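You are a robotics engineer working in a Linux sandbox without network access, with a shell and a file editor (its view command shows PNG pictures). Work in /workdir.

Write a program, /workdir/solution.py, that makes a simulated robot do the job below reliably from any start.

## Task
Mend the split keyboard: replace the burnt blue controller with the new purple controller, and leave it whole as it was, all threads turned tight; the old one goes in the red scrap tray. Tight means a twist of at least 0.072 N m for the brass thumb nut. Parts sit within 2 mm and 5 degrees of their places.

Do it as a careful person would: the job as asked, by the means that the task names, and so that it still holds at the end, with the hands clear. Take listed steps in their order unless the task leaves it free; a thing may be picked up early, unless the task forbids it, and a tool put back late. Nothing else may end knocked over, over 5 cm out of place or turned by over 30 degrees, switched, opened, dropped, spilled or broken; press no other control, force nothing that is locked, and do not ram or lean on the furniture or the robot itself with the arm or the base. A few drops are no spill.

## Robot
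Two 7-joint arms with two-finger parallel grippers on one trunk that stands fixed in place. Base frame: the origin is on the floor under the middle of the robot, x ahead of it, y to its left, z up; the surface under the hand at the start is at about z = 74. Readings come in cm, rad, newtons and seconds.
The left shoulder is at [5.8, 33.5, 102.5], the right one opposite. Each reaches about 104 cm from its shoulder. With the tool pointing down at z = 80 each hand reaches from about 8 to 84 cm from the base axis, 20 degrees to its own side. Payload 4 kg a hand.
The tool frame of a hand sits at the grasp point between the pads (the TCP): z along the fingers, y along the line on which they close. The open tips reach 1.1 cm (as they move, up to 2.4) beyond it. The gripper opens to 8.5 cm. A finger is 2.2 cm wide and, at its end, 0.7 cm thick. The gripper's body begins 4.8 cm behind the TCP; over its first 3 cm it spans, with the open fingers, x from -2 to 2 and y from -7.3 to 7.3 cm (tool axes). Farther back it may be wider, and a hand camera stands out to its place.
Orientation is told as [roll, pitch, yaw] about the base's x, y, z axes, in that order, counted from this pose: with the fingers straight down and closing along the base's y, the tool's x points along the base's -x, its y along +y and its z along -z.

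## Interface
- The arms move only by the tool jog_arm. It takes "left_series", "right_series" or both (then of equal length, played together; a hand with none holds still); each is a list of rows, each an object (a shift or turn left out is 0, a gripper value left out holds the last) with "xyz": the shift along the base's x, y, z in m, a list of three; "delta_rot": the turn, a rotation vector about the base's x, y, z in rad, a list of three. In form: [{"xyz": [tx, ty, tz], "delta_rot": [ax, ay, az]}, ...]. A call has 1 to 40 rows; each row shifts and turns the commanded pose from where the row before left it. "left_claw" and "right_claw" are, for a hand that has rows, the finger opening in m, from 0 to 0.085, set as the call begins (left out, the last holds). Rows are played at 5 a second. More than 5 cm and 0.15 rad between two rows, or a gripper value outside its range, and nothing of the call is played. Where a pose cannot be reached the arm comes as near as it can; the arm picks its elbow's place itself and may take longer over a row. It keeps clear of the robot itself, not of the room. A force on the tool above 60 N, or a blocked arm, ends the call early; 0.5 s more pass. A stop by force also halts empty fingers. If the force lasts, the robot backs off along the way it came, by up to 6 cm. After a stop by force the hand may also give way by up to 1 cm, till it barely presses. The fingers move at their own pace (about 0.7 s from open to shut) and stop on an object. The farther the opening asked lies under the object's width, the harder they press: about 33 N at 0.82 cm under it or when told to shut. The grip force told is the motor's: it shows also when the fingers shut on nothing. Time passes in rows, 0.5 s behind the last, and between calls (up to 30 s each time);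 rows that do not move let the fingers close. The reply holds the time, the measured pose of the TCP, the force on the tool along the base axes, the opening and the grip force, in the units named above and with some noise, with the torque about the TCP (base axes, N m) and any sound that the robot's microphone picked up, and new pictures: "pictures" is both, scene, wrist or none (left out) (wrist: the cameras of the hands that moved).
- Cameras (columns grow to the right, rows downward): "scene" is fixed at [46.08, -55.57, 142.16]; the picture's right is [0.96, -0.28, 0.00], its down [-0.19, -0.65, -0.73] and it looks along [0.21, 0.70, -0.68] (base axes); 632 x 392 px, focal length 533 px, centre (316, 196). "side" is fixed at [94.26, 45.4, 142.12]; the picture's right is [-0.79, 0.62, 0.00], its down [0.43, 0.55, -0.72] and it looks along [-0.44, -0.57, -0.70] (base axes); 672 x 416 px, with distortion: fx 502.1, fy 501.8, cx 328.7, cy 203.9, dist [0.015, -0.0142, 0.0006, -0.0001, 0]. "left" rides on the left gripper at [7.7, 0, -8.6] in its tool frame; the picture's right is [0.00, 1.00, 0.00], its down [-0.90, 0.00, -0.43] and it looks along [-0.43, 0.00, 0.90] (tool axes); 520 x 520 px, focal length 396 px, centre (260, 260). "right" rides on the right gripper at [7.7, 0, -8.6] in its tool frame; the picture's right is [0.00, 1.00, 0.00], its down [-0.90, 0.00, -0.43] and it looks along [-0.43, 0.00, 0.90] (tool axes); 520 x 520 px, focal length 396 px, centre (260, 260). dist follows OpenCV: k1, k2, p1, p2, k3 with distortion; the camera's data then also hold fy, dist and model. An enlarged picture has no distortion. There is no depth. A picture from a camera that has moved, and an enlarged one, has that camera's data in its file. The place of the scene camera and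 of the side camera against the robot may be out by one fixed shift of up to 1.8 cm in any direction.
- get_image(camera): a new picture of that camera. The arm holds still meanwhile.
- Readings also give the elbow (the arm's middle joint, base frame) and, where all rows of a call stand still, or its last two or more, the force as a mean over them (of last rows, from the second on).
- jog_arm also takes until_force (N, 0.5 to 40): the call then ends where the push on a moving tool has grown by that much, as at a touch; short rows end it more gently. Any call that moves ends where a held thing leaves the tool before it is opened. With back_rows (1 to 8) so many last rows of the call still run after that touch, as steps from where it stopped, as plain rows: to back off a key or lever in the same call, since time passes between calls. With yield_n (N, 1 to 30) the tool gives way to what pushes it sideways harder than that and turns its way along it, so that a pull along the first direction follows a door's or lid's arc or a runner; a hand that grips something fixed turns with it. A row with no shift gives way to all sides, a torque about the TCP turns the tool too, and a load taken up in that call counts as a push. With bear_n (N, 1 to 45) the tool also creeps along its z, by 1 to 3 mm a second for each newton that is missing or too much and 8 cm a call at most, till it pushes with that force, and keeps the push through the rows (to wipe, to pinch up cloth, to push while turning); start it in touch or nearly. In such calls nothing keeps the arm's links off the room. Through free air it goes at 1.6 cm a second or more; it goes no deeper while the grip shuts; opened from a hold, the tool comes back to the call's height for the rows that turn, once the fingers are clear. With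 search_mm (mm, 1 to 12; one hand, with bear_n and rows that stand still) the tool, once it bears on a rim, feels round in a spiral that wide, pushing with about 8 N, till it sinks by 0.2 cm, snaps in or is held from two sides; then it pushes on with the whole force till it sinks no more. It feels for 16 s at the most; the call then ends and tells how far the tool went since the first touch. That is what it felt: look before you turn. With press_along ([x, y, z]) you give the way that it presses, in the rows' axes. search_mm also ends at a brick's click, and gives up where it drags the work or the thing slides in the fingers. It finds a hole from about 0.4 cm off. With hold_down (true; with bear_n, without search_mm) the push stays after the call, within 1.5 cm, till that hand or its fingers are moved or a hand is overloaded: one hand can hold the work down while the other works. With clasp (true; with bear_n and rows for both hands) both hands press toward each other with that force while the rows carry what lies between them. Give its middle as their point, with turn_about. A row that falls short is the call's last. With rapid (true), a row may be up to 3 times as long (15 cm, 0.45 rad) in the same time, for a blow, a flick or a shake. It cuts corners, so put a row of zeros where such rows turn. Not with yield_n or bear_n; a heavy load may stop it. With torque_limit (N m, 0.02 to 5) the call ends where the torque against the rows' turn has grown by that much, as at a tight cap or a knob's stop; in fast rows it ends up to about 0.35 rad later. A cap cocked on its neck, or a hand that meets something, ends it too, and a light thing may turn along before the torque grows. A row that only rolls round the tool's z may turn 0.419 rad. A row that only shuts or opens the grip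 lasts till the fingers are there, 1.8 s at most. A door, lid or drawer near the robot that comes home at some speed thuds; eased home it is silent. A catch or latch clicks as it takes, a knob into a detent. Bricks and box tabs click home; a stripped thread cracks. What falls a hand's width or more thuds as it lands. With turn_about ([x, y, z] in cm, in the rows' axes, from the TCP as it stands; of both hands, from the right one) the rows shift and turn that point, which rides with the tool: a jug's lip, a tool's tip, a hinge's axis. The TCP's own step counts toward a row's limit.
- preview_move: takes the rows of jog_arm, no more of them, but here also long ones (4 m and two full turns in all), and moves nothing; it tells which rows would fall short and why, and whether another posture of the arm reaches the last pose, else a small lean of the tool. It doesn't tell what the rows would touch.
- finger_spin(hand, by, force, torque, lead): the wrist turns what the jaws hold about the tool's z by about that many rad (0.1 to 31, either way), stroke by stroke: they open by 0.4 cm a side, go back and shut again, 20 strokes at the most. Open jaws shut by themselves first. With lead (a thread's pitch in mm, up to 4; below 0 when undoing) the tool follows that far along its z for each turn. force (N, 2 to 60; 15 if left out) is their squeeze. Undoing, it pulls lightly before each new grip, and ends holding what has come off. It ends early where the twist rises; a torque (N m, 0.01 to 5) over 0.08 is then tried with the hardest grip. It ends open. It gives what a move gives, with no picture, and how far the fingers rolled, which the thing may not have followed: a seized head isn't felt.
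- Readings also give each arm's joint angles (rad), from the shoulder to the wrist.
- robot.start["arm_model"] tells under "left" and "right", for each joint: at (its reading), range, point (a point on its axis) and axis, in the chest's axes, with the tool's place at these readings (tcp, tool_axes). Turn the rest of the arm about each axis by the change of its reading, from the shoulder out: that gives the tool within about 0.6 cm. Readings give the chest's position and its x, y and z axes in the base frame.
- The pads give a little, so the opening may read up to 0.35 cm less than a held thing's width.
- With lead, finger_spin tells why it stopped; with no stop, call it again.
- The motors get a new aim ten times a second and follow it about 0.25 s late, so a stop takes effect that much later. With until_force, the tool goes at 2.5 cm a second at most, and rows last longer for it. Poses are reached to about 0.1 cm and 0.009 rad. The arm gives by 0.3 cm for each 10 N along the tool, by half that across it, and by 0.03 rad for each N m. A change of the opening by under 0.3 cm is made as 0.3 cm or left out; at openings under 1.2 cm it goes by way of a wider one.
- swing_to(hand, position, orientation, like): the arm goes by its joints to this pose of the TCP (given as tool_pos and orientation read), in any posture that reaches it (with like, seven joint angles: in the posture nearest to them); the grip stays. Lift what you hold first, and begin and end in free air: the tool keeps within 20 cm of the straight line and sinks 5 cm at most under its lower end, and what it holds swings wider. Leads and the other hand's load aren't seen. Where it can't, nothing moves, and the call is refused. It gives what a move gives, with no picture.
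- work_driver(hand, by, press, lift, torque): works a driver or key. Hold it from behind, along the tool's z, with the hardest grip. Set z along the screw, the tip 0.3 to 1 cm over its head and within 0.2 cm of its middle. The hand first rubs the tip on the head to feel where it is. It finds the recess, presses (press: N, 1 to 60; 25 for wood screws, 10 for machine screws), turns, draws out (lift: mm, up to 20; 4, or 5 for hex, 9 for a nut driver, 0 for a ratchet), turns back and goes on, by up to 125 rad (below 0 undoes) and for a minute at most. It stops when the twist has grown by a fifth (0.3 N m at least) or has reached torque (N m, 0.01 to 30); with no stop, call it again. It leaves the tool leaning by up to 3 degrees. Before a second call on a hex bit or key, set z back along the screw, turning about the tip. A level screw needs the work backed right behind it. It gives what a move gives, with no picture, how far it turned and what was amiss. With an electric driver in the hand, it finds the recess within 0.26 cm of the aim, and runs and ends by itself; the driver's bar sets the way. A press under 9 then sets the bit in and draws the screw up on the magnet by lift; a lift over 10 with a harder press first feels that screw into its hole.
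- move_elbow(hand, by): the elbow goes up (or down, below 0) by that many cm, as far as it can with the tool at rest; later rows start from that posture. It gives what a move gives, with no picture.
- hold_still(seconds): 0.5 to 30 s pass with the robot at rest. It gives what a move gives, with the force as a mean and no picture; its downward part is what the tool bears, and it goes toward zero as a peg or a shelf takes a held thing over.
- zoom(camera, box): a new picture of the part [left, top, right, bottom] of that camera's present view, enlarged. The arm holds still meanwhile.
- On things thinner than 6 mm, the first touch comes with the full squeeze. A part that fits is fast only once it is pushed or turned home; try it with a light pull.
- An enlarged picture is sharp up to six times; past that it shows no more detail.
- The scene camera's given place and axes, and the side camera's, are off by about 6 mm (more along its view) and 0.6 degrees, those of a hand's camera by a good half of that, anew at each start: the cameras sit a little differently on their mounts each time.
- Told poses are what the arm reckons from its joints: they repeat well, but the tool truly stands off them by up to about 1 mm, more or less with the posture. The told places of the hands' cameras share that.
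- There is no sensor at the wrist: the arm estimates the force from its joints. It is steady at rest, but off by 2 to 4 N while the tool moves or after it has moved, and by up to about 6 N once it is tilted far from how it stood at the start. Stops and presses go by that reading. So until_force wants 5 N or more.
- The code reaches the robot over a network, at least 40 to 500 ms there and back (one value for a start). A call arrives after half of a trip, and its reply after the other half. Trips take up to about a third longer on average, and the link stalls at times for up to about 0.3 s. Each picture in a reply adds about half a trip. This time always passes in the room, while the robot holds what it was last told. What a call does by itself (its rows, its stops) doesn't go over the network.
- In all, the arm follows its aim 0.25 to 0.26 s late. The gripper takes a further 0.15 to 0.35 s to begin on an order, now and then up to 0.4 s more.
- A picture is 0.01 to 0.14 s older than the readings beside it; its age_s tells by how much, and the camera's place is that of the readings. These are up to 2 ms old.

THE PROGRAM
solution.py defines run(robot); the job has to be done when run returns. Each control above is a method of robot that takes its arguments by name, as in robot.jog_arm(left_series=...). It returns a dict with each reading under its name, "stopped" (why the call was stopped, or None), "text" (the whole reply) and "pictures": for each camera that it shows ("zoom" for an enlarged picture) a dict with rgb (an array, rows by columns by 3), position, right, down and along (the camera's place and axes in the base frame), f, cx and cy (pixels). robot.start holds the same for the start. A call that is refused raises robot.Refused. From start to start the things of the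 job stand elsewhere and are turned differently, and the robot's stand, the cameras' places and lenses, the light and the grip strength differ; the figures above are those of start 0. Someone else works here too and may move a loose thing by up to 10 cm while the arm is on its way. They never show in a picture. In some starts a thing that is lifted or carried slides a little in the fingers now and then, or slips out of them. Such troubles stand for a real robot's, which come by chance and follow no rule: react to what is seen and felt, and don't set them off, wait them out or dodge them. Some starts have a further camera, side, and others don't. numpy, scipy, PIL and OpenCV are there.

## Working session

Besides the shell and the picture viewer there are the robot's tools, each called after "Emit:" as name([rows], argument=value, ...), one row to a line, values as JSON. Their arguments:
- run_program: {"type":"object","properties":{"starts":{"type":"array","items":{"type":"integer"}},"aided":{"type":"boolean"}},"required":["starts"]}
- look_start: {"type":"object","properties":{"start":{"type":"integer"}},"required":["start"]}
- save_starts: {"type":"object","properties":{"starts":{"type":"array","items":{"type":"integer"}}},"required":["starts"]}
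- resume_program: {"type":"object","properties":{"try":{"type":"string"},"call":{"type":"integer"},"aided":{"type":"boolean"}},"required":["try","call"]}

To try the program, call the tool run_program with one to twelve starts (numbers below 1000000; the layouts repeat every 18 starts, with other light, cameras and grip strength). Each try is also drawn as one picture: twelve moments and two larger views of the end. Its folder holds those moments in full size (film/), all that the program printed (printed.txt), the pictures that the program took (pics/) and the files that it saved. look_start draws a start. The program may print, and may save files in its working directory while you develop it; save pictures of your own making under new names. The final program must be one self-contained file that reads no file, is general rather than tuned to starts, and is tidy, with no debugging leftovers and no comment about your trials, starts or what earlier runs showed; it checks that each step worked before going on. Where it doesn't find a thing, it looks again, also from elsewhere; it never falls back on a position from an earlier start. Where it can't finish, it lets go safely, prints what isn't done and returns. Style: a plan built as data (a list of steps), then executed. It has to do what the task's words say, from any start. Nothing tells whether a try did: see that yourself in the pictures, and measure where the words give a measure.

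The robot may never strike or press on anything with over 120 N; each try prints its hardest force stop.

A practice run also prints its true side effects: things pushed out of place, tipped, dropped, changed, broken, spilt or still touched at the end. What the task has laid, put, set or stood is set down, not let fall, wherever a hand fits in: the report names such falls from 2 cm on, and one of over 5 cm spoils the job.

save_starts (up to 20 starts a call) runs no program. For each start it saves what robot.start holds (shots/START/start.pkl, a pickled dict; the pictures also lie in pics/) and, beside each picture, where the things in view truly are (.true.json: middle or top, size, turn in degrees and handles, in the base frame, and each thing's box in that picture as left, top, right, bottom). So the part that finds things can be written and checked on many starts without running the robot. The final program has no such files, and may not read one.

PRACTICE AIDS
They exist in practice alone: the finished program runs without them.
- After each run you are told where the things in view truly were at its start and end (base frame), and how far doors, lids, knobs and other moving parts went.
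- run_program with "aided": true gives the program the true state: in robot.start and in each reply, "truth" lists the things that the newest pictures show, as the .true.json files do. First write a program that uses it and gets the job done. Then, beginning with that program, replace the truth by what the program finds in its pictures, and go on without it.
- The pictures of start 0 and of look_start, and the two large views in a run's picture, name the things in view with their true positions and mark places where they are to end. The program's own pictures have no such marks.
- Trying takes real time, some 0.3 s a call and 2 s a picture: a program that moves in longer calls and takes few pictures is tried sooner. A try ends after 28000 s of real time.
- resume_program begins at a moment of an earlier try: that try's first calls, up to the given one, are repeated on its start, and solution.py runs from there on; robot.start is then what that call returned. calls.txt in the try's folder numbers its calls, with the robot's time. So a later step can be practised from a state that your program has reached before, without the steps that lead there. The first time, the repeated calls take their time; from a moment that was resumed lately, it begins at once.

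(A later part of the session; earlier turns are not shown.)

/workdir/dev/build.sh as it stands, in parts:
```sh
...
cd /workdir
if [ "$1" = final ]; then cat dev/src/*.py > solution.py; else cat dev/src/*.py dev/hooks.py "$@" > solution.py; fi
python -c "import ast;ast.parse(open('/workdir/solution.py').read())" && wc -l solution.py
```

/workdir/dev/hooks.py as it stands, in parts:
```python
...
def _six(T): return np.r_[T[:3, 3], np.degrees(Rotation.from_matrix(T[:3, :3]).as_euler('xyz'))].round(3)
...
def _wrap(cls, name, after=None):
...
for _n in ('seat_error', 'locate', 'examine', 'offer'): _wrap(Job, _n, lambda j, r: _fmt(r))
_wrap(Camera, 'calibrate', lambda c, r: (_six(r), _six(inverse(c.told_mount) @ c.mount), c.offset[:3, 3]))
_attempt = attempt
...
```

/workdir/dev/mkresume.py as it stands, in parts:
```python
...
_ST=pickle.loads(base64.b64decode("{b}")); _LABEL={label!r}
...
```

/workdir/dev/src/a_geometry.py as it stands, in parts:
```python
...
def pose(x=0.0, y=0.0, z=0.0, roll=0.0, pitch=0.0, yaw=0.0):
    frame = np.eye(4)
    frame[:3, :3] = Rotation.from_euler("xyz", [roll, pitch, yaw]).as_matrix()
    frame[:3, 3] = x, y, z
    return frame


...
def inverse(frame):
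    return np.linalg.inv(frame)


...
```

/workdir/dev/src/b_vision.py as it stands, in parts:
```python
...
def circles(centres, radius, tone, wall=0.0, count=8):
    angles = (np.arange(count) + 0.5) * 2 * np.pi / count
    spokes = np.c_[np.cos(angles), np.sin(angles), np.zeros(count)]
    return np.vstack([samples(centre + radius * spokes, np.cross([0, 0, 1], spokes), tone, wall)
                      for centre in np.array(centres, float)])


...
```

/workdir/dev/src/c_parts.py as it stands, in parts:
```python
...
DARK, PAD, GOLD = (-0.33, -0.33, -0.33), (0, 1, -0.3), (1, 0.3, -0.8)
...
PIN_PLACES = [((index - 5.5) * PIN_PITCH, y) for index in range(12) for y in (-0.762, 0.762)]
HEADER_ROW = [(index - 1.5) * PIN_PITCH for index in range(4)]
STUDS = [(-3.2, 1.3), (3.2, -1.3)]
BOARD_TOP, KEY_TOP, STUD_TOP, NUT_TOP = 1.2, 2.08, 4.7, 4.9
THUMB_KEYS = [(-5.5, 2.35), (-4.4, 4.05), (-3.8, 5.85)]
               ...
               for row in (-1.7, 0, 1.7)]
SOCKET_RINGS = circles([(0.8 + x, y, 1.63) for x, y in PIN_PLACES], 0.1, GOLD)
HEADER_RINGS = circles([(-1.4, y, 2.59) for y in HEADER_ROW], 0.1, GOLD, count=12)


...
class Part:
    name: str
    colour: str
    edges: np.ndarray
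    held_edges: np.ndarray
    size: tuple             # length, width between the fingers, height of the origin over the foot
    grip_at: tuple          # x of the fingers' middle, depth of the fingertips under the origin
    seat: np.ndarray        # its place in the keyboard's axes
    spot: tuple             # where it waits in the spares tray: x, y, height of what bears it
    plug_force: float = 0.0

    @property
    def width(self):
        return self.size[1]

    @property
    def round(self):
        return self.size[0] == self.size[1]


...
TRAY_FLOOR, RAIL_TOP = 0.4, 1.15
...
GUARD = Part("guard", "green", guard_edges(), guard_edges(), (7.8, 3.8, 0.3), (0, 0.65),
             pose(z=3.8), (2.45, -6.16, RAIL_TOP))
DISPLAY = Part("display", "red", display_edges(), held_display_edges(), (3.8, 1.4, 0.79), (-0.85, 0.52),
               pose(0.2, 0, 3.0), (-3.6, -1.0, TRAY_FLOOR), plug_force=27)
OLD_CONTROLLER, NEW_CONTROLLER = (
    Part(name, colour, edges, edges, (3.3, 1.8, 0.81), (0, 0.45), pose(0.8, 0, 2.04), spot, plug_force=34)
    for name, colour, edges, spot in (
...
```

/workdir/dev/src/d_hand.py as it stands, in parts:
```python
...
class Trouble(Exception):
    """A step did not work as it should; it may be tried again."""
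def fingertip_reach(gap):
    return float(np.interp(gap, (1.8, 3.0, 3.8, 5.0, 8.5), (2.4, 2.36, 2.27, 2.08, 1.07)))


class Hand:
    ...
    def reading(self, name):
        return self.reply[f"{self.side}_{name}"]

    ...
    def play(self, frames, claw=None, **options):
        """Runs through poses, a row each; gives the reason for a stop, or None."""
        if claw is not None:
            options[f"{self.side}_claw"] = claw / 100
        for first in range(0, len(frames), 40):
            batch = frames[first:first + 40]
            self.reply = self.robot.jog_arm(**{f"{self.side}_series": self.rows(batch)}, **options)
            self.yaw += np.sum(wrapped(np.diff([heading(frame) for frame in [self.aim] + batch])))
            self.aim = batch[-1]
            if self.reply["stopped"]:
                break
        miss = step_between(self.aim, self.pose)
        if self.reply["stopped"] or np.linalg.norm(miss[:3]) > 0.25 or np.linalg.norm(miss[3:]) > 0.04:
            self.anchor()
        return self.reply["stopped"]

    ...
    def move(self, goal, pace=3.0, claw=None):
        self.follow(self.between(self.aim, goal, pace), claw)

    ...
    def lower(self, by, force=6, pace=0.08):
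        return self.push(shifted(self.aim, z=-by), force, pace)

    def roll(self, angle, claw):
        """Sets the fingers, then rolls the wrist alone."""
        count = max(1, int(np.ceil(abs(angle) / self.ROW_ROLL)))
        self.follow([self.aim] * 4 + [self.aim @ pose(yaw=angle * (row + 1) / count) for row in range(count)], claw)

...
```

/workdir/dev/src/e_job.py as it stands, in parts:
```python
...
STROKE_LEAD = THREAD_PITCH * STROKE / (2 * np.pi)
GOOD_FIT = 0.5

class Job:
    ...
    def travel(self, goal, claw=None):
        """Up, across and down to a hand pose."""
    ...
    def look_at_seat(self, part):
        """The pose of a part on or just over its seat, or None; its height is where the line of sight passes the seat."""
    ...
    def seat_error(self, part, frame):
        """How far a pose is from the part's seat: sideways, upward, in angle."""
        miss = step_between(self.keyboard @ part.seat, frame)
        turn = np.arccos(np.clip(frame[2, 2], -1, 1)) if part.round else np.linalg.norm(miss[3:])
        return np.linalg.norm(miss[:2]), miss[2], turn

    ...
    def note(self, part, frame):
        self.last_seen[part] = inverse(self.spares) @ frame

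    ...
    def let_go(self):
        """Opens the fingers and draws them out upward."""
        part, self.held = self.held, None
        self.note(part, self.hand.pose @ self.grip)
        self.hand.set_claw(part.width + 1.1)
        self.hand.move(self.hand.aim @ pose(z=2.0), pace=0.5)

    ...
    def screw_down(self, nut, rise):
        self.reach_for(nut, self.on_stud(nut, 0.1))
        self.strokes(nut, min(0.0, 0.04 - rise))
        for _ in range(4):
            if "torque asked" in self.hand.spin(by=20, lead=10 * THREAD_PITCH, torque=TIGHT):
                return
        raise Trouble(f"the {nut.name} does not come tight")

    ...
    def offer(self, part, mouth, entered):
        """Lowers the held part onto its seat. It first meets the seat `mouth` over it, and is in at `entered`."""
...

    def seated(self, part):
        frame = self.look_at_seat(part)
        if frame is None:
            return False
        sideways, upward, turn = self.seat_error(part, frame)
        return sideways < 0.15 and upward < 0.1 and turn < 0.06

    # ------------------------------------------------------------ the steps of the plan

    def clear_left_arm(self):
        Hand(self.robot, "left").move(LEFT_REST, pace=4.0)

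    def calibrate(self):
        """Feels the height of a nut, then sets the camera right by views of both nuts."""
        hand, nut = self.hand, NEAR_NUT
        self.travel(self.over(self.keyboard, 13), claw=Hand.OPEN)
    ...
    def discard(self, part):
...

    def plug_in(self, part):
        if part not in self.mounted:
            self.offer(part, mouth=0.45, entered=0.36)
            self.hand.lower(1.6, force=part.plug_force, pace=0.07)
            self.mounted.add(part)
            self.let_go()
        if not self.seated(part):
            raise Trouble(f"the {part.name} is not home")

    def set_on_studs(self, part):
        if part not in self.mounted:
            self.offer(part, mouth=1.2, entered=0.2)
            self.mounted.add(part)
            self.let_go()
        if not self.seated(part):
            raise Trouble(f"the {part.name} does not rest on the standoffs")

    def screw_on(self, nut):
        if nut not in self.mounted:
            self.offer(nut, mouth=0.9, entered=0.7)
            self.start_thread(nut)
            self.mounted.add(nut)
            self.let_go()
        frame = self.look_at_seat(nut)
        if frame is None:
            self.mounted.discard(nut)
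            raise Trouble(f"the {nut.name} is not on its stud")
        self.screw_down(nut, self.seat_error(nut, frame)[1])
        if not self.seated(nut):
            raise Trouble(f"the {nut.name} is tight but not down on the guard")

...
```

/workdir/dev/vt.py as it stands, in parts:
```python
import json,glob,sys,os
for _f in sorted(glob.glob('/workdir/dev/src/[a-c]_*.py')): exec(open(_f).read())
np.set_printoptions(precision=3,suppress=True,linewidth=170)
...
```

```bash
cd /workdir; for s in 4 7; do f=runs/019_start$s/log.txt; grep "== \|sight\|push 6\|push -> True\|close_on\|strokes" $f | head -48 | cut -c1-140; done
```

```text
   0.0 #0 == move the left arm aside
   0.0 #1 == find the keyboard and the trays
  10.9 #7 == calibrate the hand camera
  23.5 #11    push 6 0.100 -> True pos [57.3   -3.99  81.28  -0.     0.057  0.516] F [-1.6, -0.3, 0.5] gap 0.0/24.9 []
  50.6 #26 == take off the near thumb nut
  53.4 #29    fit 32 sight share 0.91 d [-0.089 -0.002 -0.006 -0.     0.008 -0.   ]
 148.9 #50    strokes near thumb nut 0.420 -> None pos [57.02  -3.87  80.54   0.286 -0.115  0.172] F [-1.1, -0.3, -0.6] gap 2.46/0.1 []
 170.6 #53    close_on near thumb nut -> None pos [57.09  -3.94  81.29   0.286 -0.229 40.222] F [-2.1, -0.7, -1.1] gap 1.56/30.7 []
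 181.6 #60    push 6 0.100 -> True pos [ 65.13  -22.16   76.94   -0.286  -0.344   0.172] F [-0.2, -1.4, 0.5] gap 1.56/31.0 []
 187.2 #64    fit 36 sight share 0.92 d [ 0.009 -0.045  0.031 -0.     0.    -0.   ]
 187.2 #64 == take off the far thumb nut
 190.5 #67    fit 37 sight share 0.92 d [-0.049 -0.031  0.013 -0.002  0.004  0.   ]
 289.4 #88    strokes far thumb nut 0.398 -> None pos [63.42  -6.49  80.56  -0.115 -0.229 -0.   ] F [-0.7, 0.0, -0.2] gap 2.46/0.1 []
 311.1 #91    close_on far thumb nut -> None pos [63.37  -6.54  81.32  -0.229 -0.401 29.794] F [-2.5, -0.2, 0.4] gap 1.56/30.2 []
 322.2 #98    push 6 0.100 -> True pos [ 65.5   -27.2    77.     -0.516  -0.573   0.229] F [0.7, -0.2, 0.9] gap 1.56/30.7 []
 327.6 #102    fit 41 sight share 0.95 d [ 0.011 -0.026  0.033  0.     0.    -0.   ]
 327.6 #102 == take off the guard
 331.5 #105    fit 42 sight share 0.90 d [-0.003 -0.009 -0.158  0.001 -0.004  0.001]
 341.7 #112    close_on guard -> None pos [60.17  -5.23  79.43   0.172  0.172  0.115] F [-0.2, -0.6, 0.1] gap 3.78/30.7 []
 356.6 #119    push 6 0.100 -> True pos [ 64.5   -34.37   77.12    0.401   0.      4.412] F [-0.2, -0.6, 0.1] gap 3.78/31.2 []
 362.2 #123    fit 46 sight share 0.97 d [ 0.017 -0.015 -0.025  0.     0.    -0.   ]
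 362.2 #123 == unplug the display
 366.4 #126    fit 47 sight share 0.94 d [-0.012 -0.    -0.003  0.001  0.026 -0.001]
 376.9 #133    close_on display -> None pos [59.53  -5.21  78.87   0.229 -0.115  0.286] F [-1.5, -0.9, -1.2] gap 1.4/22.6 []
 390.9 #140    push 6 0.100 -> True pos [ 57.36  -29.79   77.      0.     -0.516  -0.115] F [-2.3, -1.3, 0.1] gap 1.4/22.4 []
 396.5 #144    fit 51 sight share 0.92 d [-0.069  0.016  0.002  0.     0.     0.002]
 396.5 #144 == put the burnt controller in the scrap tray
 400.1 #147    fit 52 sight share 0.82 d [-0.062  0.002  0.188  0.001  0.071  0.   ]
 410.7 #154    close_on burnt controller -> None pos [60.95  -5.2   78.1   -0.229 -0.286  0.401] F [-0.6, -2.8, 2.0] gap 1.79/22.9 ['heard: 
 425.8 #161    push 6 0.100 -> True pos [ 60.21   21.8    77.35   -0.286 -19.423  45.493] F [-0.2, -0.4, 1.9] gap 1.79/22.4 []
 431.2 #165 == plug in the new controller
 452.3 #178    close_on new controller -> None pos [ 57.62  -22.86   77.16   -0.229   0.115   5.099] F [-0.9, 0.6, 0.3] gap 1.79/21.5 []
 466.8 #188    push -> True pos [61.01  -5.2   78.19  -0.172 -0.115  0.401] F [-0.9, -1.8, 1.9] gap 1.79/22.0 []
 478.2 #194    fit 60 sight share 0.92 d [-0.054 -0.003  0.111  0.001  0.014  0.   ]
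 478.2 #194 == freeing the hand
 483.2 #197 == plug in the new controller
 485.5 #200    fit 61 sight share 0.91 d [-0.061 -0.014  0.12   0.001  0.014  0.   ]
 485.5 #200 == freeing the hand
 490.6 #203 == plug in the new controller
 492.8 #206    fit 62 sight share 0.92 d [-0.054 -0.001  0.094  0.001  0.014  0.   ]
 492.8 #206 == freeing the hand
 497.9 #209 == plug in the new controller
 500.1 #212    fit 63 sight share 0.89 d [-0.066 -0.01   0.106  0.001  0.013  0.   ]
 500.1 #212 == freeing the hand
 505.0 #215 == plug in the new controller
 507.6 #218    fit 64 sight share 0.92 d [-0.054 -0.     0.091  0.001  0.014  0.   ]
 507.6 #218 == freeing the hand
 512.6 #221 == letting go
   0.0 #0 == move the left arm aside
   0.0 #1 == find the keyboard and the trays
  10.5 #7 == calibrate the hand camera
  23.1 #11    push 6 0.100 -> True pos [61.88   6.19  81.24  -0.115  0.    -0.115] F [0.6, -1.3, 0.8] gap 0.0/22.3 []
  50.0 #26 == take off the near thumb nut
  52.9 #29    fit 34 sight share 0.92 d [-0.068  0.014 -0.069 -0.002  0.008  0.   ]
 157.5 #50    strokes near thumb nut 0.420 -> None pos [61.93   6.13  80.49  -0.115 -0.172  0.115] F [1.1, -0.7, 2.5] gap 2.44/0.1 []
 179.0 #53    close_on near thumb nut -> None pos [62.07   6.11  81.23   0.115 -0.172 30.195] F [2.1, 0.1, -0.6] gap 1.56/29.1 []
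 190.2 #60    push 6 0.100 -> True pos [ 69.3   -13.88   76.85   -0.286  -0.229 -27.101] F [2.0, -0.2, 0.0] gap 1.56/28.9 []
 195.8 #64    fit 38 sight share 0.90 d [-0.084  0.027  0.079 -0.     0.    -0.   ]
 195.8 #64 == take off the far thumb nut
 199.2 #67    fit 39 sight share 0.93 d [-0.049 -0.017 -0.036 -0.002  0.008  0.   ]
 309.2 #88    strokes far thumb nut 0.420 -> None pos [68.34   3.5   80.51   0.172 -0.115  0.115] F [0.3, -0.6, -0.6] gap 2.48/0.1 []
 331.0 #91    close_on far thumb nut -> None pos [68.32   3.46  81.28   0.     0.    10.141] F [3.3, 0.1, -1.7] gap 1.6/28.5 []
 342.0 #98    push 6 0.100 -> True pos [ 67.02  -18.28   76.98    0.      0.    -26.986] F [0.2, -1.2, 2.2] gap 1.6/28.8 []
 347.4 #102    fit 43 sight share 0.90 d [-0.051  0.015  0.036 -0.     0.    -0.   ]
 347.4 #102 == take off the guard
 350.7 #105    fit 44 sight share 0.90 d [ 0.008 -0.007 -0.174 -0.002 -0.004 -0.   ]
 360.7 #112    close_on guard -> None pos [65.15   4.83  79.39   0.115 -0.229 -0.401] F [0.4, -1.0, 0.2] gap 3.79/28.5 []
 375.2 #119    push 6 0.100 -> True pos [ 62.46  -23.91   77.1     0.115  -0.172 -27.502] F [0.9, -1.0, 0.2] gap 3.79/28.1 []
 380.6 #123    fit 48 sight share 0.97 d [-0.012  0.004 -0.    -0.    -0.     0.   ]
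 380.6 #123 == unplug the display
 384.7 #126    fit 49 sight share 0.93 d [-0.025  0.007 -0.012  0.     0.029 -0.001]
 395.2 #133    close_on display -> None pos [64.42   4.81  78.87   0.115  0.    -0.286] F [0.3, -2.2, 0.1] gap 1.4/20.9 []
 408.9 #140    push 6 0.100 -> True pos [ 58.78  -16.11   77.02    0.     -0.286 -27.101] F [-0.4, -0.3, 0.6] gap 1.4/20.5 []
 414.4 #144    fit 53 sight share 0.87 d [-0.087  0.077  0.027 -0.    -0.     0.001]
 414.4 #144 == put the burnt controller in the scrap tray
 418.1 #147    fit 54 sight share 0.82 d [-0.06   0.013  0.17   0.001  0.068 -0.001]
 428.5 #154    close_on burnt controller -> None pos [65.95   4.83  78.05   0.057 -0.286 -0.286] F [0.7, 0.9, 1.8] gap 1.8/20.7 ['heard: pop
 443.8 #161    push 6 0.100 -> True pos [ 63.34   31.3    77.31    0.115 -38.102  48.759] F [1.2, -0.3, 1.6] gap 1.8/20.9 []
 449.0 #165 == plug in the new controller
 469.7 #178    close_on new controller -> None pos [ 62.71  -10.41   77.15   -0.229   0.286 -27.101] F [2.9, -2.0, -0.1] gap 1.8/20.9 []
 483.7 #188    push -> True pos [65.9    4.84  78.18  -0.516  0.286 -0.229] F [-1.5, 0.8, 2.1] gap 1.8/20.8 []
 495.6 #194    fit 62 sight share 0.91 d [-0.015  0.026  0.16   0.     0.01   0.001]
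 495.6 #194 == freeing the hand
 500.9 #197 == plug in the new controller
 502.9 #200    fit 63 sight share 0.90 d [-0.027  0.01   0.18   0.     0.01   0.001]
 502.9 #200 == freeing the hand
 507.7 #203 == plug in the new controller
 509.9 #206    fit 64 sight share 0.92 d [-0.022  0.024  0.17  -0.     0.011  0.001]
 509.9 #206 == freeing the hand
 514.8 #209 == plug in the new controller
 517.0 #212    fit 65 sight share 0.92 d [-0.024  0.025  0.174 -0.     0.012  0.001]
 517.0 #212 == freeing the hand
 521.7 #215 == plug in the new controller
 523.9 #218    fit 66 sight share 0.89 d [-0.019  0.021  0.171  0.     0.01   0.001]
 523.9 #218 == freeing the hand
 528.8 #221 == letting go
```

```bash
cd /workdir; cat > dev/ed.py <<'E'
def sub(p,pairs):
    p='/workdir/dev/'+p; s=open(p).read()
    for a,b in pairs:
        assert s.count(a)==1,(p,a,s.count(a))
        s=s.replace(a,b)
    open(p,'w').write(s)
def cut(p,start,end,new):
    p='/workdir/dev/'+p; s=open(p).read(); i=s.index(start); k=s.index(end,i) if end else len(s)
    open(p,'w').write(s[:i]+new+s[k:])
G,V,P,H,J='src/a_geometry.py','src/b_vision.py','src/c_parts.py','src/d_hand.py','src/e_job.py'
E
python - <<'E'
exec(open('/workdir/dev/ed.py').read())
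sub(P,[("BOARD_TOP, KEY_TOP, STUD_TOP, NUT_TOP = 1.2, 2.08, 4.7, 4.9","KEY_TOP, STUD_TOP, NUT_TOP = 2.03, 4.65, 4.85"),
('''SOCKET_RINGS = circles([(0.8 + x, y, 1.63) for x, y in PIN_PLACES], 0.1, GOLD)
HEADER_RINGS = circles([(-1.4, y, 2.59) for y in HEADER_ROW], 0.1, GOLD, count=12)
''',''),
("pose(z=3.8)","pose(z=3.75)"),("pose(0.2, 0, 3.0), (-3.6, -1.0, TRAY_FLOOR), plug_force=27)","pose(0.2, 0, 3.05), (-3.6, -1.0, TRAY_FLOOR))"),
("pose(0.8, 0, 2.04), spot, plug_force=34)","pose(0.8, 0, 2.12), spot)"),("    plug_force: float = 0.0\n","")])
sub(H,[('''        if self.reply["stopped"] or np.linalg.norm(miss[:3]) > 0.25 or np.linalg.norm(miss[3:]) > 0.04:
''','''        fell_short = np.linalg.norm(miss[:3]) > 0.25 or np.linalg.norm(miss[3:]) > 0.04
        if self.reply["stopped"] or fell_short and np.linalg.norm(self.reading("contact_force")) < 9:
'''),
('''    def roll(self''','''    def press_till_snap(self):
        """Presses down, harder each time, until something snaps in; tells whether it did."""
        for force in (24, 31, 38):
            start = self.aim
            touched = self.lower(0.085 * force, force, pace=0.1)
            snapped = "snap" in self.reply["text"]
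            if not touched:
                self.move(start, pace=0.5)
            if snapped:
                return True
        return False

    def roll(self''')])
cut(J,'    def plug_in','    def set_on_studs','''    def plug_in(self, part):
        if part not in self.mounted:
            self.offer(part, mouth=0.35, entered=0.26)
            self.mounted.add(part)
            self.hand.press_till_snap()
            self.let_go()
        if self.rise_of(part, most=0.3) > HOME:
            self.travel(self.keyboard @ part.seat @ pose(part.grip_at[0] - 0.15, 0, fingertip_reach(0) + 1.0), claw=0.0)
            self.hand.lower(1.4)
            self.hand.press_till_snap()
            if self.rise_of(part, most=0.3) > HOME:
                raise Trouble(f"the {part.name} is not home")

''')
cut(J,'    def seated','    # ------------------------------------------------------------ the steps','''    def rise_of(self, part, most):
        """How far a part stands over its seat. One that is askew, or higher than `most`, counts as loose."""
        frame = self.look_at_seat(part)
        if frame is not None:
            sideways, rise, turn = self.seat_error(part, frame)
            if sideways < 0.15 and -0.25 < rise < most and turn < 0.1:
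                return rise
        self.mounted.discard(part)
        self.note(part, self.keyboard @ part.seat)
        raise Trouble(f"the {part.name} is not in its place")

''')
sub(J,[('''        if not self.seated(part):
            raise Trouble(f"the {part.name} does not rest on the standoffs")
''','''        self.rise_of(part, most=0.25)
'''),
('''        frame = self.look_at_seat(nut)
        if frame is None:
            self.mounted.discard(nut)
            raise Trouble(f"the {nut.name} is not on its stud")
        self.screw_down(nut, self.seat_error(nut, frame)[1])
        if not self.seated(nut):
''','''        self.screw_down(nut, self.rise_of(nut, most=0.6))
        if self.rise_of(nut, most=0.6) > 0.15:
'''),
("GOOD_FIT = 0.5","GOOD_FIT, HOME = 0.5, 0.08")])
s=open('dev/hooks.py').read()
s=s.replace("_wrap(Camera, 'calibrate'","_wrap(Job, 'look_at_seat', lambda j, r: None if r is None else _six(inverse(j.keyboard) @ r))\n_wrap(Camera, 'calibrate'")
open('dev/hooks.py','w').write(s)
E
python dev/mkresume.py 019_start7 165; cat > /tmp/x.py <<'E'
_ST['table']+=.05
for k in _ST['fixtures']: _ST['fixtures'][k][2,3]+=.05
E
dev/build.sh /tmp/r.py /tmp/x.py
```

```text
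plug in the new controller
1211 solution.py
```

Emit:
resume_program(try="019_start7", call=165, aided=true)

```text
start 7: the program ran to its end; ended at 952 s after 197 calls; force stops 0; side effects: none; picture: runs/020_start7/film.png
truly, at the start (base frame, cm): green acrylic guard middle [65.2, 4.8, 77.6], turned -90.0 degrees; new purple controller middle [62.7, -10.4, 75.0], turned -117.0 degrees; red display module middle [65.4, 4.8, 76.8], turned -90.0 degrees; brass thumb nut middle [68.4, 3.5, 78.3], turned -90.0 degrees; brass thumb nut middle [62.0, 6.1, 78.3], turned -90.0 degrees; burnt blue controller middle [66.0, 4.8, 75.9], turned -90.0 degrees; scrap top [64.5, 32.7, 74.4], turned -99.0 degrees; beige spares tray middle [63.1, -17.4, 74.6], turned -117.0 degrees; red scrap tray middle [64.5, 32.7, 75.1], turned -99.0 degrees; split keyboard half middle [64.0, 10.0, 76.3], turned -90.0 degrees
truly, at the end (base frame, cm): green acrylic guard middle [65.1, 4.9, 77.6], turned -90.0 degrees; new purple controller middle [65.9, 4.8, 75.8], turned -91.0 degrees; red display module middle [65.3, 4.8, 76.8], turned -90.0 degrees; brass thumb nut middle [68.3, 3.5, 78.3], turned -110.0 degrees; brass thumb nut middle [61.9, 6.1, 78.3], turned -122.0 degrees; burnt blue controller middle [64.3, 32.4, 75.0], turned -41.0 degrees; scrap top [64.5, 32.7, 74.4], turned -99.0 degrees; beige spares tray middle [63.1, -17.4, 74.6], turned -117.0 degrees; split keyboard half middle [63.9, 10.0, 76.3], turned -91.0 degrees
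The keyboard is mended.
```

```bash
cd /workdir; grep -v "TRUE\|   fit\|lift\|examine" runs/020*/log.txt | cut -c1-170
```

```text
 450.2 #167 == plug in the new controller
 459.4 #173    locate new controller -> [ 62.743 -10.391  75.141   0.465  -0.094 -27.229]
 468.9 #179    push -> False pos [ 62.82  -10.38   77.11    0.     -0.115 -27.044] F [2.9, 0.5, 2.0] gap 3.0/0.2 []
 470.9 #180    close_on new controller -> None pos [ 62.82  -10.38   77.12    0.     -0.115 -27.044] F [2.9, 0.4, 2.2] gap 1.8/20.7 []
 472.7 #182    check_grip -> [-0.086 -0.011 -1.891  0.178  0.116  0.311]
 477.2 #184    update keyboard -> {'keyboa': [65.138, 4.849, -0.221], 'spares': [63.223, -17.38, -27.286], 'scrap ': [64.631, 32.819, -8.645]}
 477.2 #185    check_grip -> [-0.085 -0.011 -1.893  0.205  0.16   0.26 ]
 484.4 #190    push -> True pos [66.01   4.84  78.15   0.     0.    -0.286] F [1.7, -2.1, 1.7] gap 1.8/20.9 []
 484.4 #190    seat_error new controller -> (0.021, 0.147, 0.006)
 484.4 #190    offer new controller -> 0.147
 488.6 #191    push 24 0.100 -> True pos [66.03   4.84  78.14   0.115  0.    -0.401] F [0.7, -0.3, 2.2] gap 1.8/20.7 []
 494.3 #192    push 31 0.100 -> True pos [66.01   4.86  78.04  -0.401 -0.115 -0.401] F [-2.9, -1.9, 2.1] gap 1.8/20.5 []
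 500.5 #193    push 38 0.100 -> True pos [65.96   4.85  78.04   0.    -0.115 -0.401] F [-0.1, -0.7, 3.4] gap 1.8/21.0 []
 500.5 #194    HEARD ['heard: snap']
 506.3 #197    update keyboard -> {'keyboa': [65.101, 4.866, -0.235], 'spares': [63.223, -17.38, -27.286], 'scrap ': [64.631, 32.819, -8.645]}
 506.3 #198    look_at_seat new controller -> [ 0.8    0.005  2.022  0.035  0.92  -0.121]
 506.3 #198    seat_error new controller -> (0.005, -0.098, 0.016)
 506.3 #198 == plug in the display
 515.1 #204    locate display -> [ 59.514 -16.454  75.287   0.316   1.689 -27.032]
 524.3 #210    push -> False pos [ 58.76  -16.07   77.14   -0.286   0.172 -26.986] F [2.7, -0.9, -0.6] gap 2.59/0.1 []
 526.4 #211    close_on display -> None pos [ 58.76  -16.07   77.14    0.     -0.172 -26.986] F [1.3, -1.8, -0.3] gap 1.4/20.2 []
 528.1 #213    check_grip -> [ 0.864 -0.006 -1.996 -0.231  0.358  0.277]
 533.0 #215    update keyboard -> {'keyboa': [65.158, 4.846, -0.251], 'spares': [63.223, -17.38, -27.286], 'scrap ': [64.631, 32.819, -8.645]}
 533.0 #216    check_grip -> [ 0.893 -0.007 -2.03  -0.038  0.213  0.125]
 541.0 #221    push -> True pos [64.46   4.86  79.11  -0.286 -0.516 -0.172] F [1.9, -1.2, 3.5] gap 1.4/20.7 []
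 541.0 #221    seat_error display -> (0.014, 0.048, 0.009)
 541.0 #221    offer display -> 0.048
 541.0 #222    HEARD ['heard: snap']
 545.7 #222    push 24 0.100 -> True pos [64.49   4.81  78.9    0.229 -0.344 -0.229] F [0.2, -1.8, 2.3] gap 1.4/20.6 ['heard: snap']
 551.3 #226    update keyboard -> {'keyboa': [65.128, 4.826, -0.239], 'spares': [63.223, -17.38, -27.286], 'scrap ': [64.631, 32.819, -8.645]}
 551.3 #227    look_at_seat display -> [ 0.2    0.011  3.027 -0.046  1.295  0.142]
 551.3 #227    seat_error display -> (0.011, -0.023, 0.023)
 551.3 #227 == put the guard back
 559.9 #233    locate guard -> [ 63.217 -24.28   75.492  -0.312   0.366 -27.347]
 569.5 #239    push -> False pos [ 63.21  -24.24   77.15    0.057   0.    -27.215] F [1.3, -0.6, 0.5] gap 4.99/0.2 []
 571.5 #240    close_on guard -> None pos [ 63.2   -24.23   77.16    0.057   0.    -27.215] F [1.3, -0.6, 0.6] gap 3.79/28.5 []
 573.3 #242    check_grip -> [-0.868 -0.015 -1.704 -0.134 -0.262  0.214]
 578.8 #244    update keyboard -> {'keyboa': [65.134, 4.865, -0.212], 'spares': [63.223, -17.38, -27.286], 'scrap ': [64.631, 32.819, -8.645]}
 578.8 #245    check_grip -> [-0.871 -0.013 -1.703 -0.13  -0.294  0.206]
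 589.3 #250    push -> True pos [66.09   4.87  79.46   0.115  0.286 -0.115] F [1.3, -0.1, 1.5] gap 3.79/28.1 []
 589.3 #250    seat_error guard -> (0.077, 0.021, 0.005)
 589.3 #250    offer guard -> 0.021
 594.6 #254    update keyboard -> {'keyboa': [65.124, 4.846, -0.231], 'spares': [63.223, -17.38, -27.286], 'scrap ': [64.631, 32.819, -8.645]}
 594.6 #255    look_at_seat guard -> [ 0.001  0.048  3.858  0.182 -0.166  0.222]
 594.6 #255    seat_error guard -> (0.048, 0.108, 0.006)
 594.6 #255 == screw the near thumb nut tight
 602.9 #261    locate near thumb nut -> [ 69.213 -13.813  75.483  -0.1     4.359  -0.004]
 611.8 #267    push -> False pos [ 69.22  -13.8    76.9    -0.516   0.401   0.115] F [2.1, 0.0, 0.1] gap 2.71/0.1 []
 614.0 #268    close_on near thumb nut -> None pos [ 69.23  -13.8    76.89   -0.516   0.401   0.115] F [2.2, 0.0, 0.0] gap 1.6/25.3 []
 615.8 #270    check_grip -> [-0.02   0.01  -1.382 -1.302 -0.069  0.001]
 620.0 #272    update keyboard -> {'keyboa': [65.142, 4.828, -0.323], 'spares': [63.223, -17.38, -27.286], 'scrap ': [64.631, 32.819, -8.645]}
 620.0 #273    check_grip -> [-0.017  0.009 -1.385 -1.736 -0.551  0.014]
 628.2 #278    push -> True pos [61.96   6.08  80.68   1.891  0.516 -0.401] F [2.2, -0.8, 1.8] gap 1.56/24.7 []
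 628.2 #278    seat_error near thumb nut -> (0.022, 0.457, 0.003)
 628.2 #278    offer near thumb nut -> 0.457
 637.5 #280    start_thread near thumb nut -> None pos [62.02   6.12  80.62   1.776  0.802 73.51 ] F [0.9, -3.9, -0.5] gap 1.56/24.8 []
 651.1 #285    update keyboard -> {'keyboa': [65.122, 4.812, -0.245], 'spares': [63.223, -17.38, -27.286], 'scrap ': [64.631, 32.819, -8.645]}
 651.1 #286    look_at_seat near thumb nut -> [-3.2    1.316  5.18  -0.268  0.722 -0.002]
 651.1 #286    seat_error near thumb nut -> (0.016, 0.330, 0.013)
 659.3 #292    push -> False pos [61.9    6.12  80.37  -0.229  0.     0.115] F [0.8, -1.5, -0.2] gap 2.68/0.2 []
 731.9 #303    strokes near thumb nut -0.290 -> None pos [61.96   6.07  80.41   0.    -0.115  0.115] F [0.1, -0.7, 0.0] gap 2.48/0.0 []
 731.9 #304    STOP finger_spin the twist at the wrist rose to the torque asked for
 764.0 #304    spin -> the twist at the wrist rose to the torque asked for pos [ 61.89    6.13   80.31    0.115  -0.401 132.926] F [1.1, 0.5, -0.6] gap 2.48/0.1 ['fingers
 771.4 #306    update keyboard -> {'keyboa': [65.057, 4.8, -0.45], 'spares': [63.223, -17.38, -27.286], 'scrap ': [64.631, 32.819, -8.645]}
 771.4 #307    look_at_seat near thumb nut -> [-3.2    1.316  4.8    0.083  0.358  0.   ]
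 771.4 #307    seat_error near thumb nut -> (0.016, -0.050, 0.006)
 771.4 #307 == screw the far thumb nut tight
 779.8 #313    locate far thumb nut -> [ 66.996 -18.274  75.516   0.085  -1.273 179.999]
 788.6 #319    push -> False pos [ 67.    -18.26   76.97    0.     -0.115   0.286] F [0.0, -2.7, 0.2] gap 2.71/0.1 []
 790.6 #320    close_on far thumb nut -> None pos [ 67.01  -18.26   76.99   -0.115   0.401   0.286] F [1.4, -0.9, 1.4] gap 1.6/25.1 []
 792.4 #322    check_grip -> [-0.039 -0.011 -1.419  0.443  0.352  0.001]
 796.7 #324    update keyboard -> {'keyboa': [65.034, 4.823, -0.382], 'spares': [63.223, -17.38, -27.286], 'scrap ': [64.631, 32.819, -8.645]}
 796.7 #325    check_grip -> [-0.004 -0.012 -1.468  0.189 -0.195 -0.002]
 805.1 #330    push -> True pos [68.25   3.5   80.77  -0.401  0.115 -0.401] F [0.5, -0.7, 1.7] gap 1.6/25.6 []
 805.1 #330    seat_error far thumb nut -> (0.030, 0.462, 0.004)
 805.1 #330    offer far thumb nut -> 0.462
 814.5 #332    start_thread far thumb nut -> None pos [68.23   3.44  80.72  -0.286  0.286 73.912] F [2.8, -1.6, 0.5] gap 1.6/24.9 []
 827.9 #337    update keyboard -> {'keyboa': [65.037, 4.843, -0.355], 'spares': [63.223, -17.38, -27.286], 'scrap ': [64.631, 32.819, -8.645]}
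 827.9 #338    look_at_seat far thumb nut -> [ 3.2   -1.317  5.248 -0.048  0.815 -0.   ]
 827.9 #338    seat_error far thumb nut -> (0.017, 0.398, 0.014)
 836.8 #344    push -> False pos [68.25   3.58  80.44  -0.286 -0.115 -0.172] F [1.5, -0.5, -0.6] gap 2.68/0.0 []
 924.3 #357    strokes far thumb nut -0.358 -> None pos [68.21   3.55  80.43   0.115  0.057  0.286] F [-0.7, -2.1, 0.6] gap 2.48/0.1 []
 924.3 #358    STOP finger_spin the twist at the wrist rose to the torque asked for
 942.0 #358    spin -> the twist at the wrist rose to the torque asked for pos [  68.27     3.44    80.39    -0.229   -0.401 -124.275] F [2.2, -1.5, 1.2] gap 2.48/0.0 ['f
 946.9 #360    update keyboard -> {'keyboa': [65.03, 4.81, -0.454], 'spares': [63.223, -17.38, -27.286], 'scrap ': [64.631, 32.819, -8.645]}
 946.9 #361    look_at_seat far thumb nut -> [ 3.2   -1.309  4.884 -0.037  0.414 -0.   ]
 946.9 #361    seat_error far thumb nut -> (0.009, 0.034, 0.007)
 946.9 #361 == withdraw the hand
 952.0 #362 PRINT The keyboard is mended.
```

```bash
cd /workdir && ls && ls dev dev/src runs && wc -l dev/src/*.py dev/hooks.py && cat dev/build.sh
```

```text
dev
pics
runs
shots
solution.py
start0
survey.py
dev:
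base.py
build.sh
cal0.npy
ed.py
geo.py
hooks.py
mkresume.py
mont.py
ringcal.py
src
vt.py

dev/src:
a_geometry.py
b_vision.py
c_parts.py
d_hand.py
e_job.py

runs:
002_start0
003_start0
004_start0
005_start0
006_start0
007_start0
008_start0
009_start0
010_start0
011_start0
012_start0
013_start1
013_start12
013_start14
013_start15
013_start2
013_start22
013_start27
013_start7
014_start0
014_start7
015_start0
015_start7
016_start7
017_start7
018_start4
018_start7
019_start4
019_start7
020_start7
   65 dev/src/a_geometry.py
  171 dev/src/b_vision.py
  173 dev/src/c_parts.py
  205 dev/src/d_hand.py
  485 dev/src/e_job.py
   88 dev/hooks.py
 1187 total
#!/bin/bash
# build.sh [final] [extra files...]
cd /workdir
if [ "$1" = final ]; then cat dev/src/*.py > solution.py; else cat dev/src/*.py dev/hooks.py "$@" > solution.py; fi
python -c "import ast;ast.parse(open('/workdir/solution.py').read())" && wc -l solution.py
```

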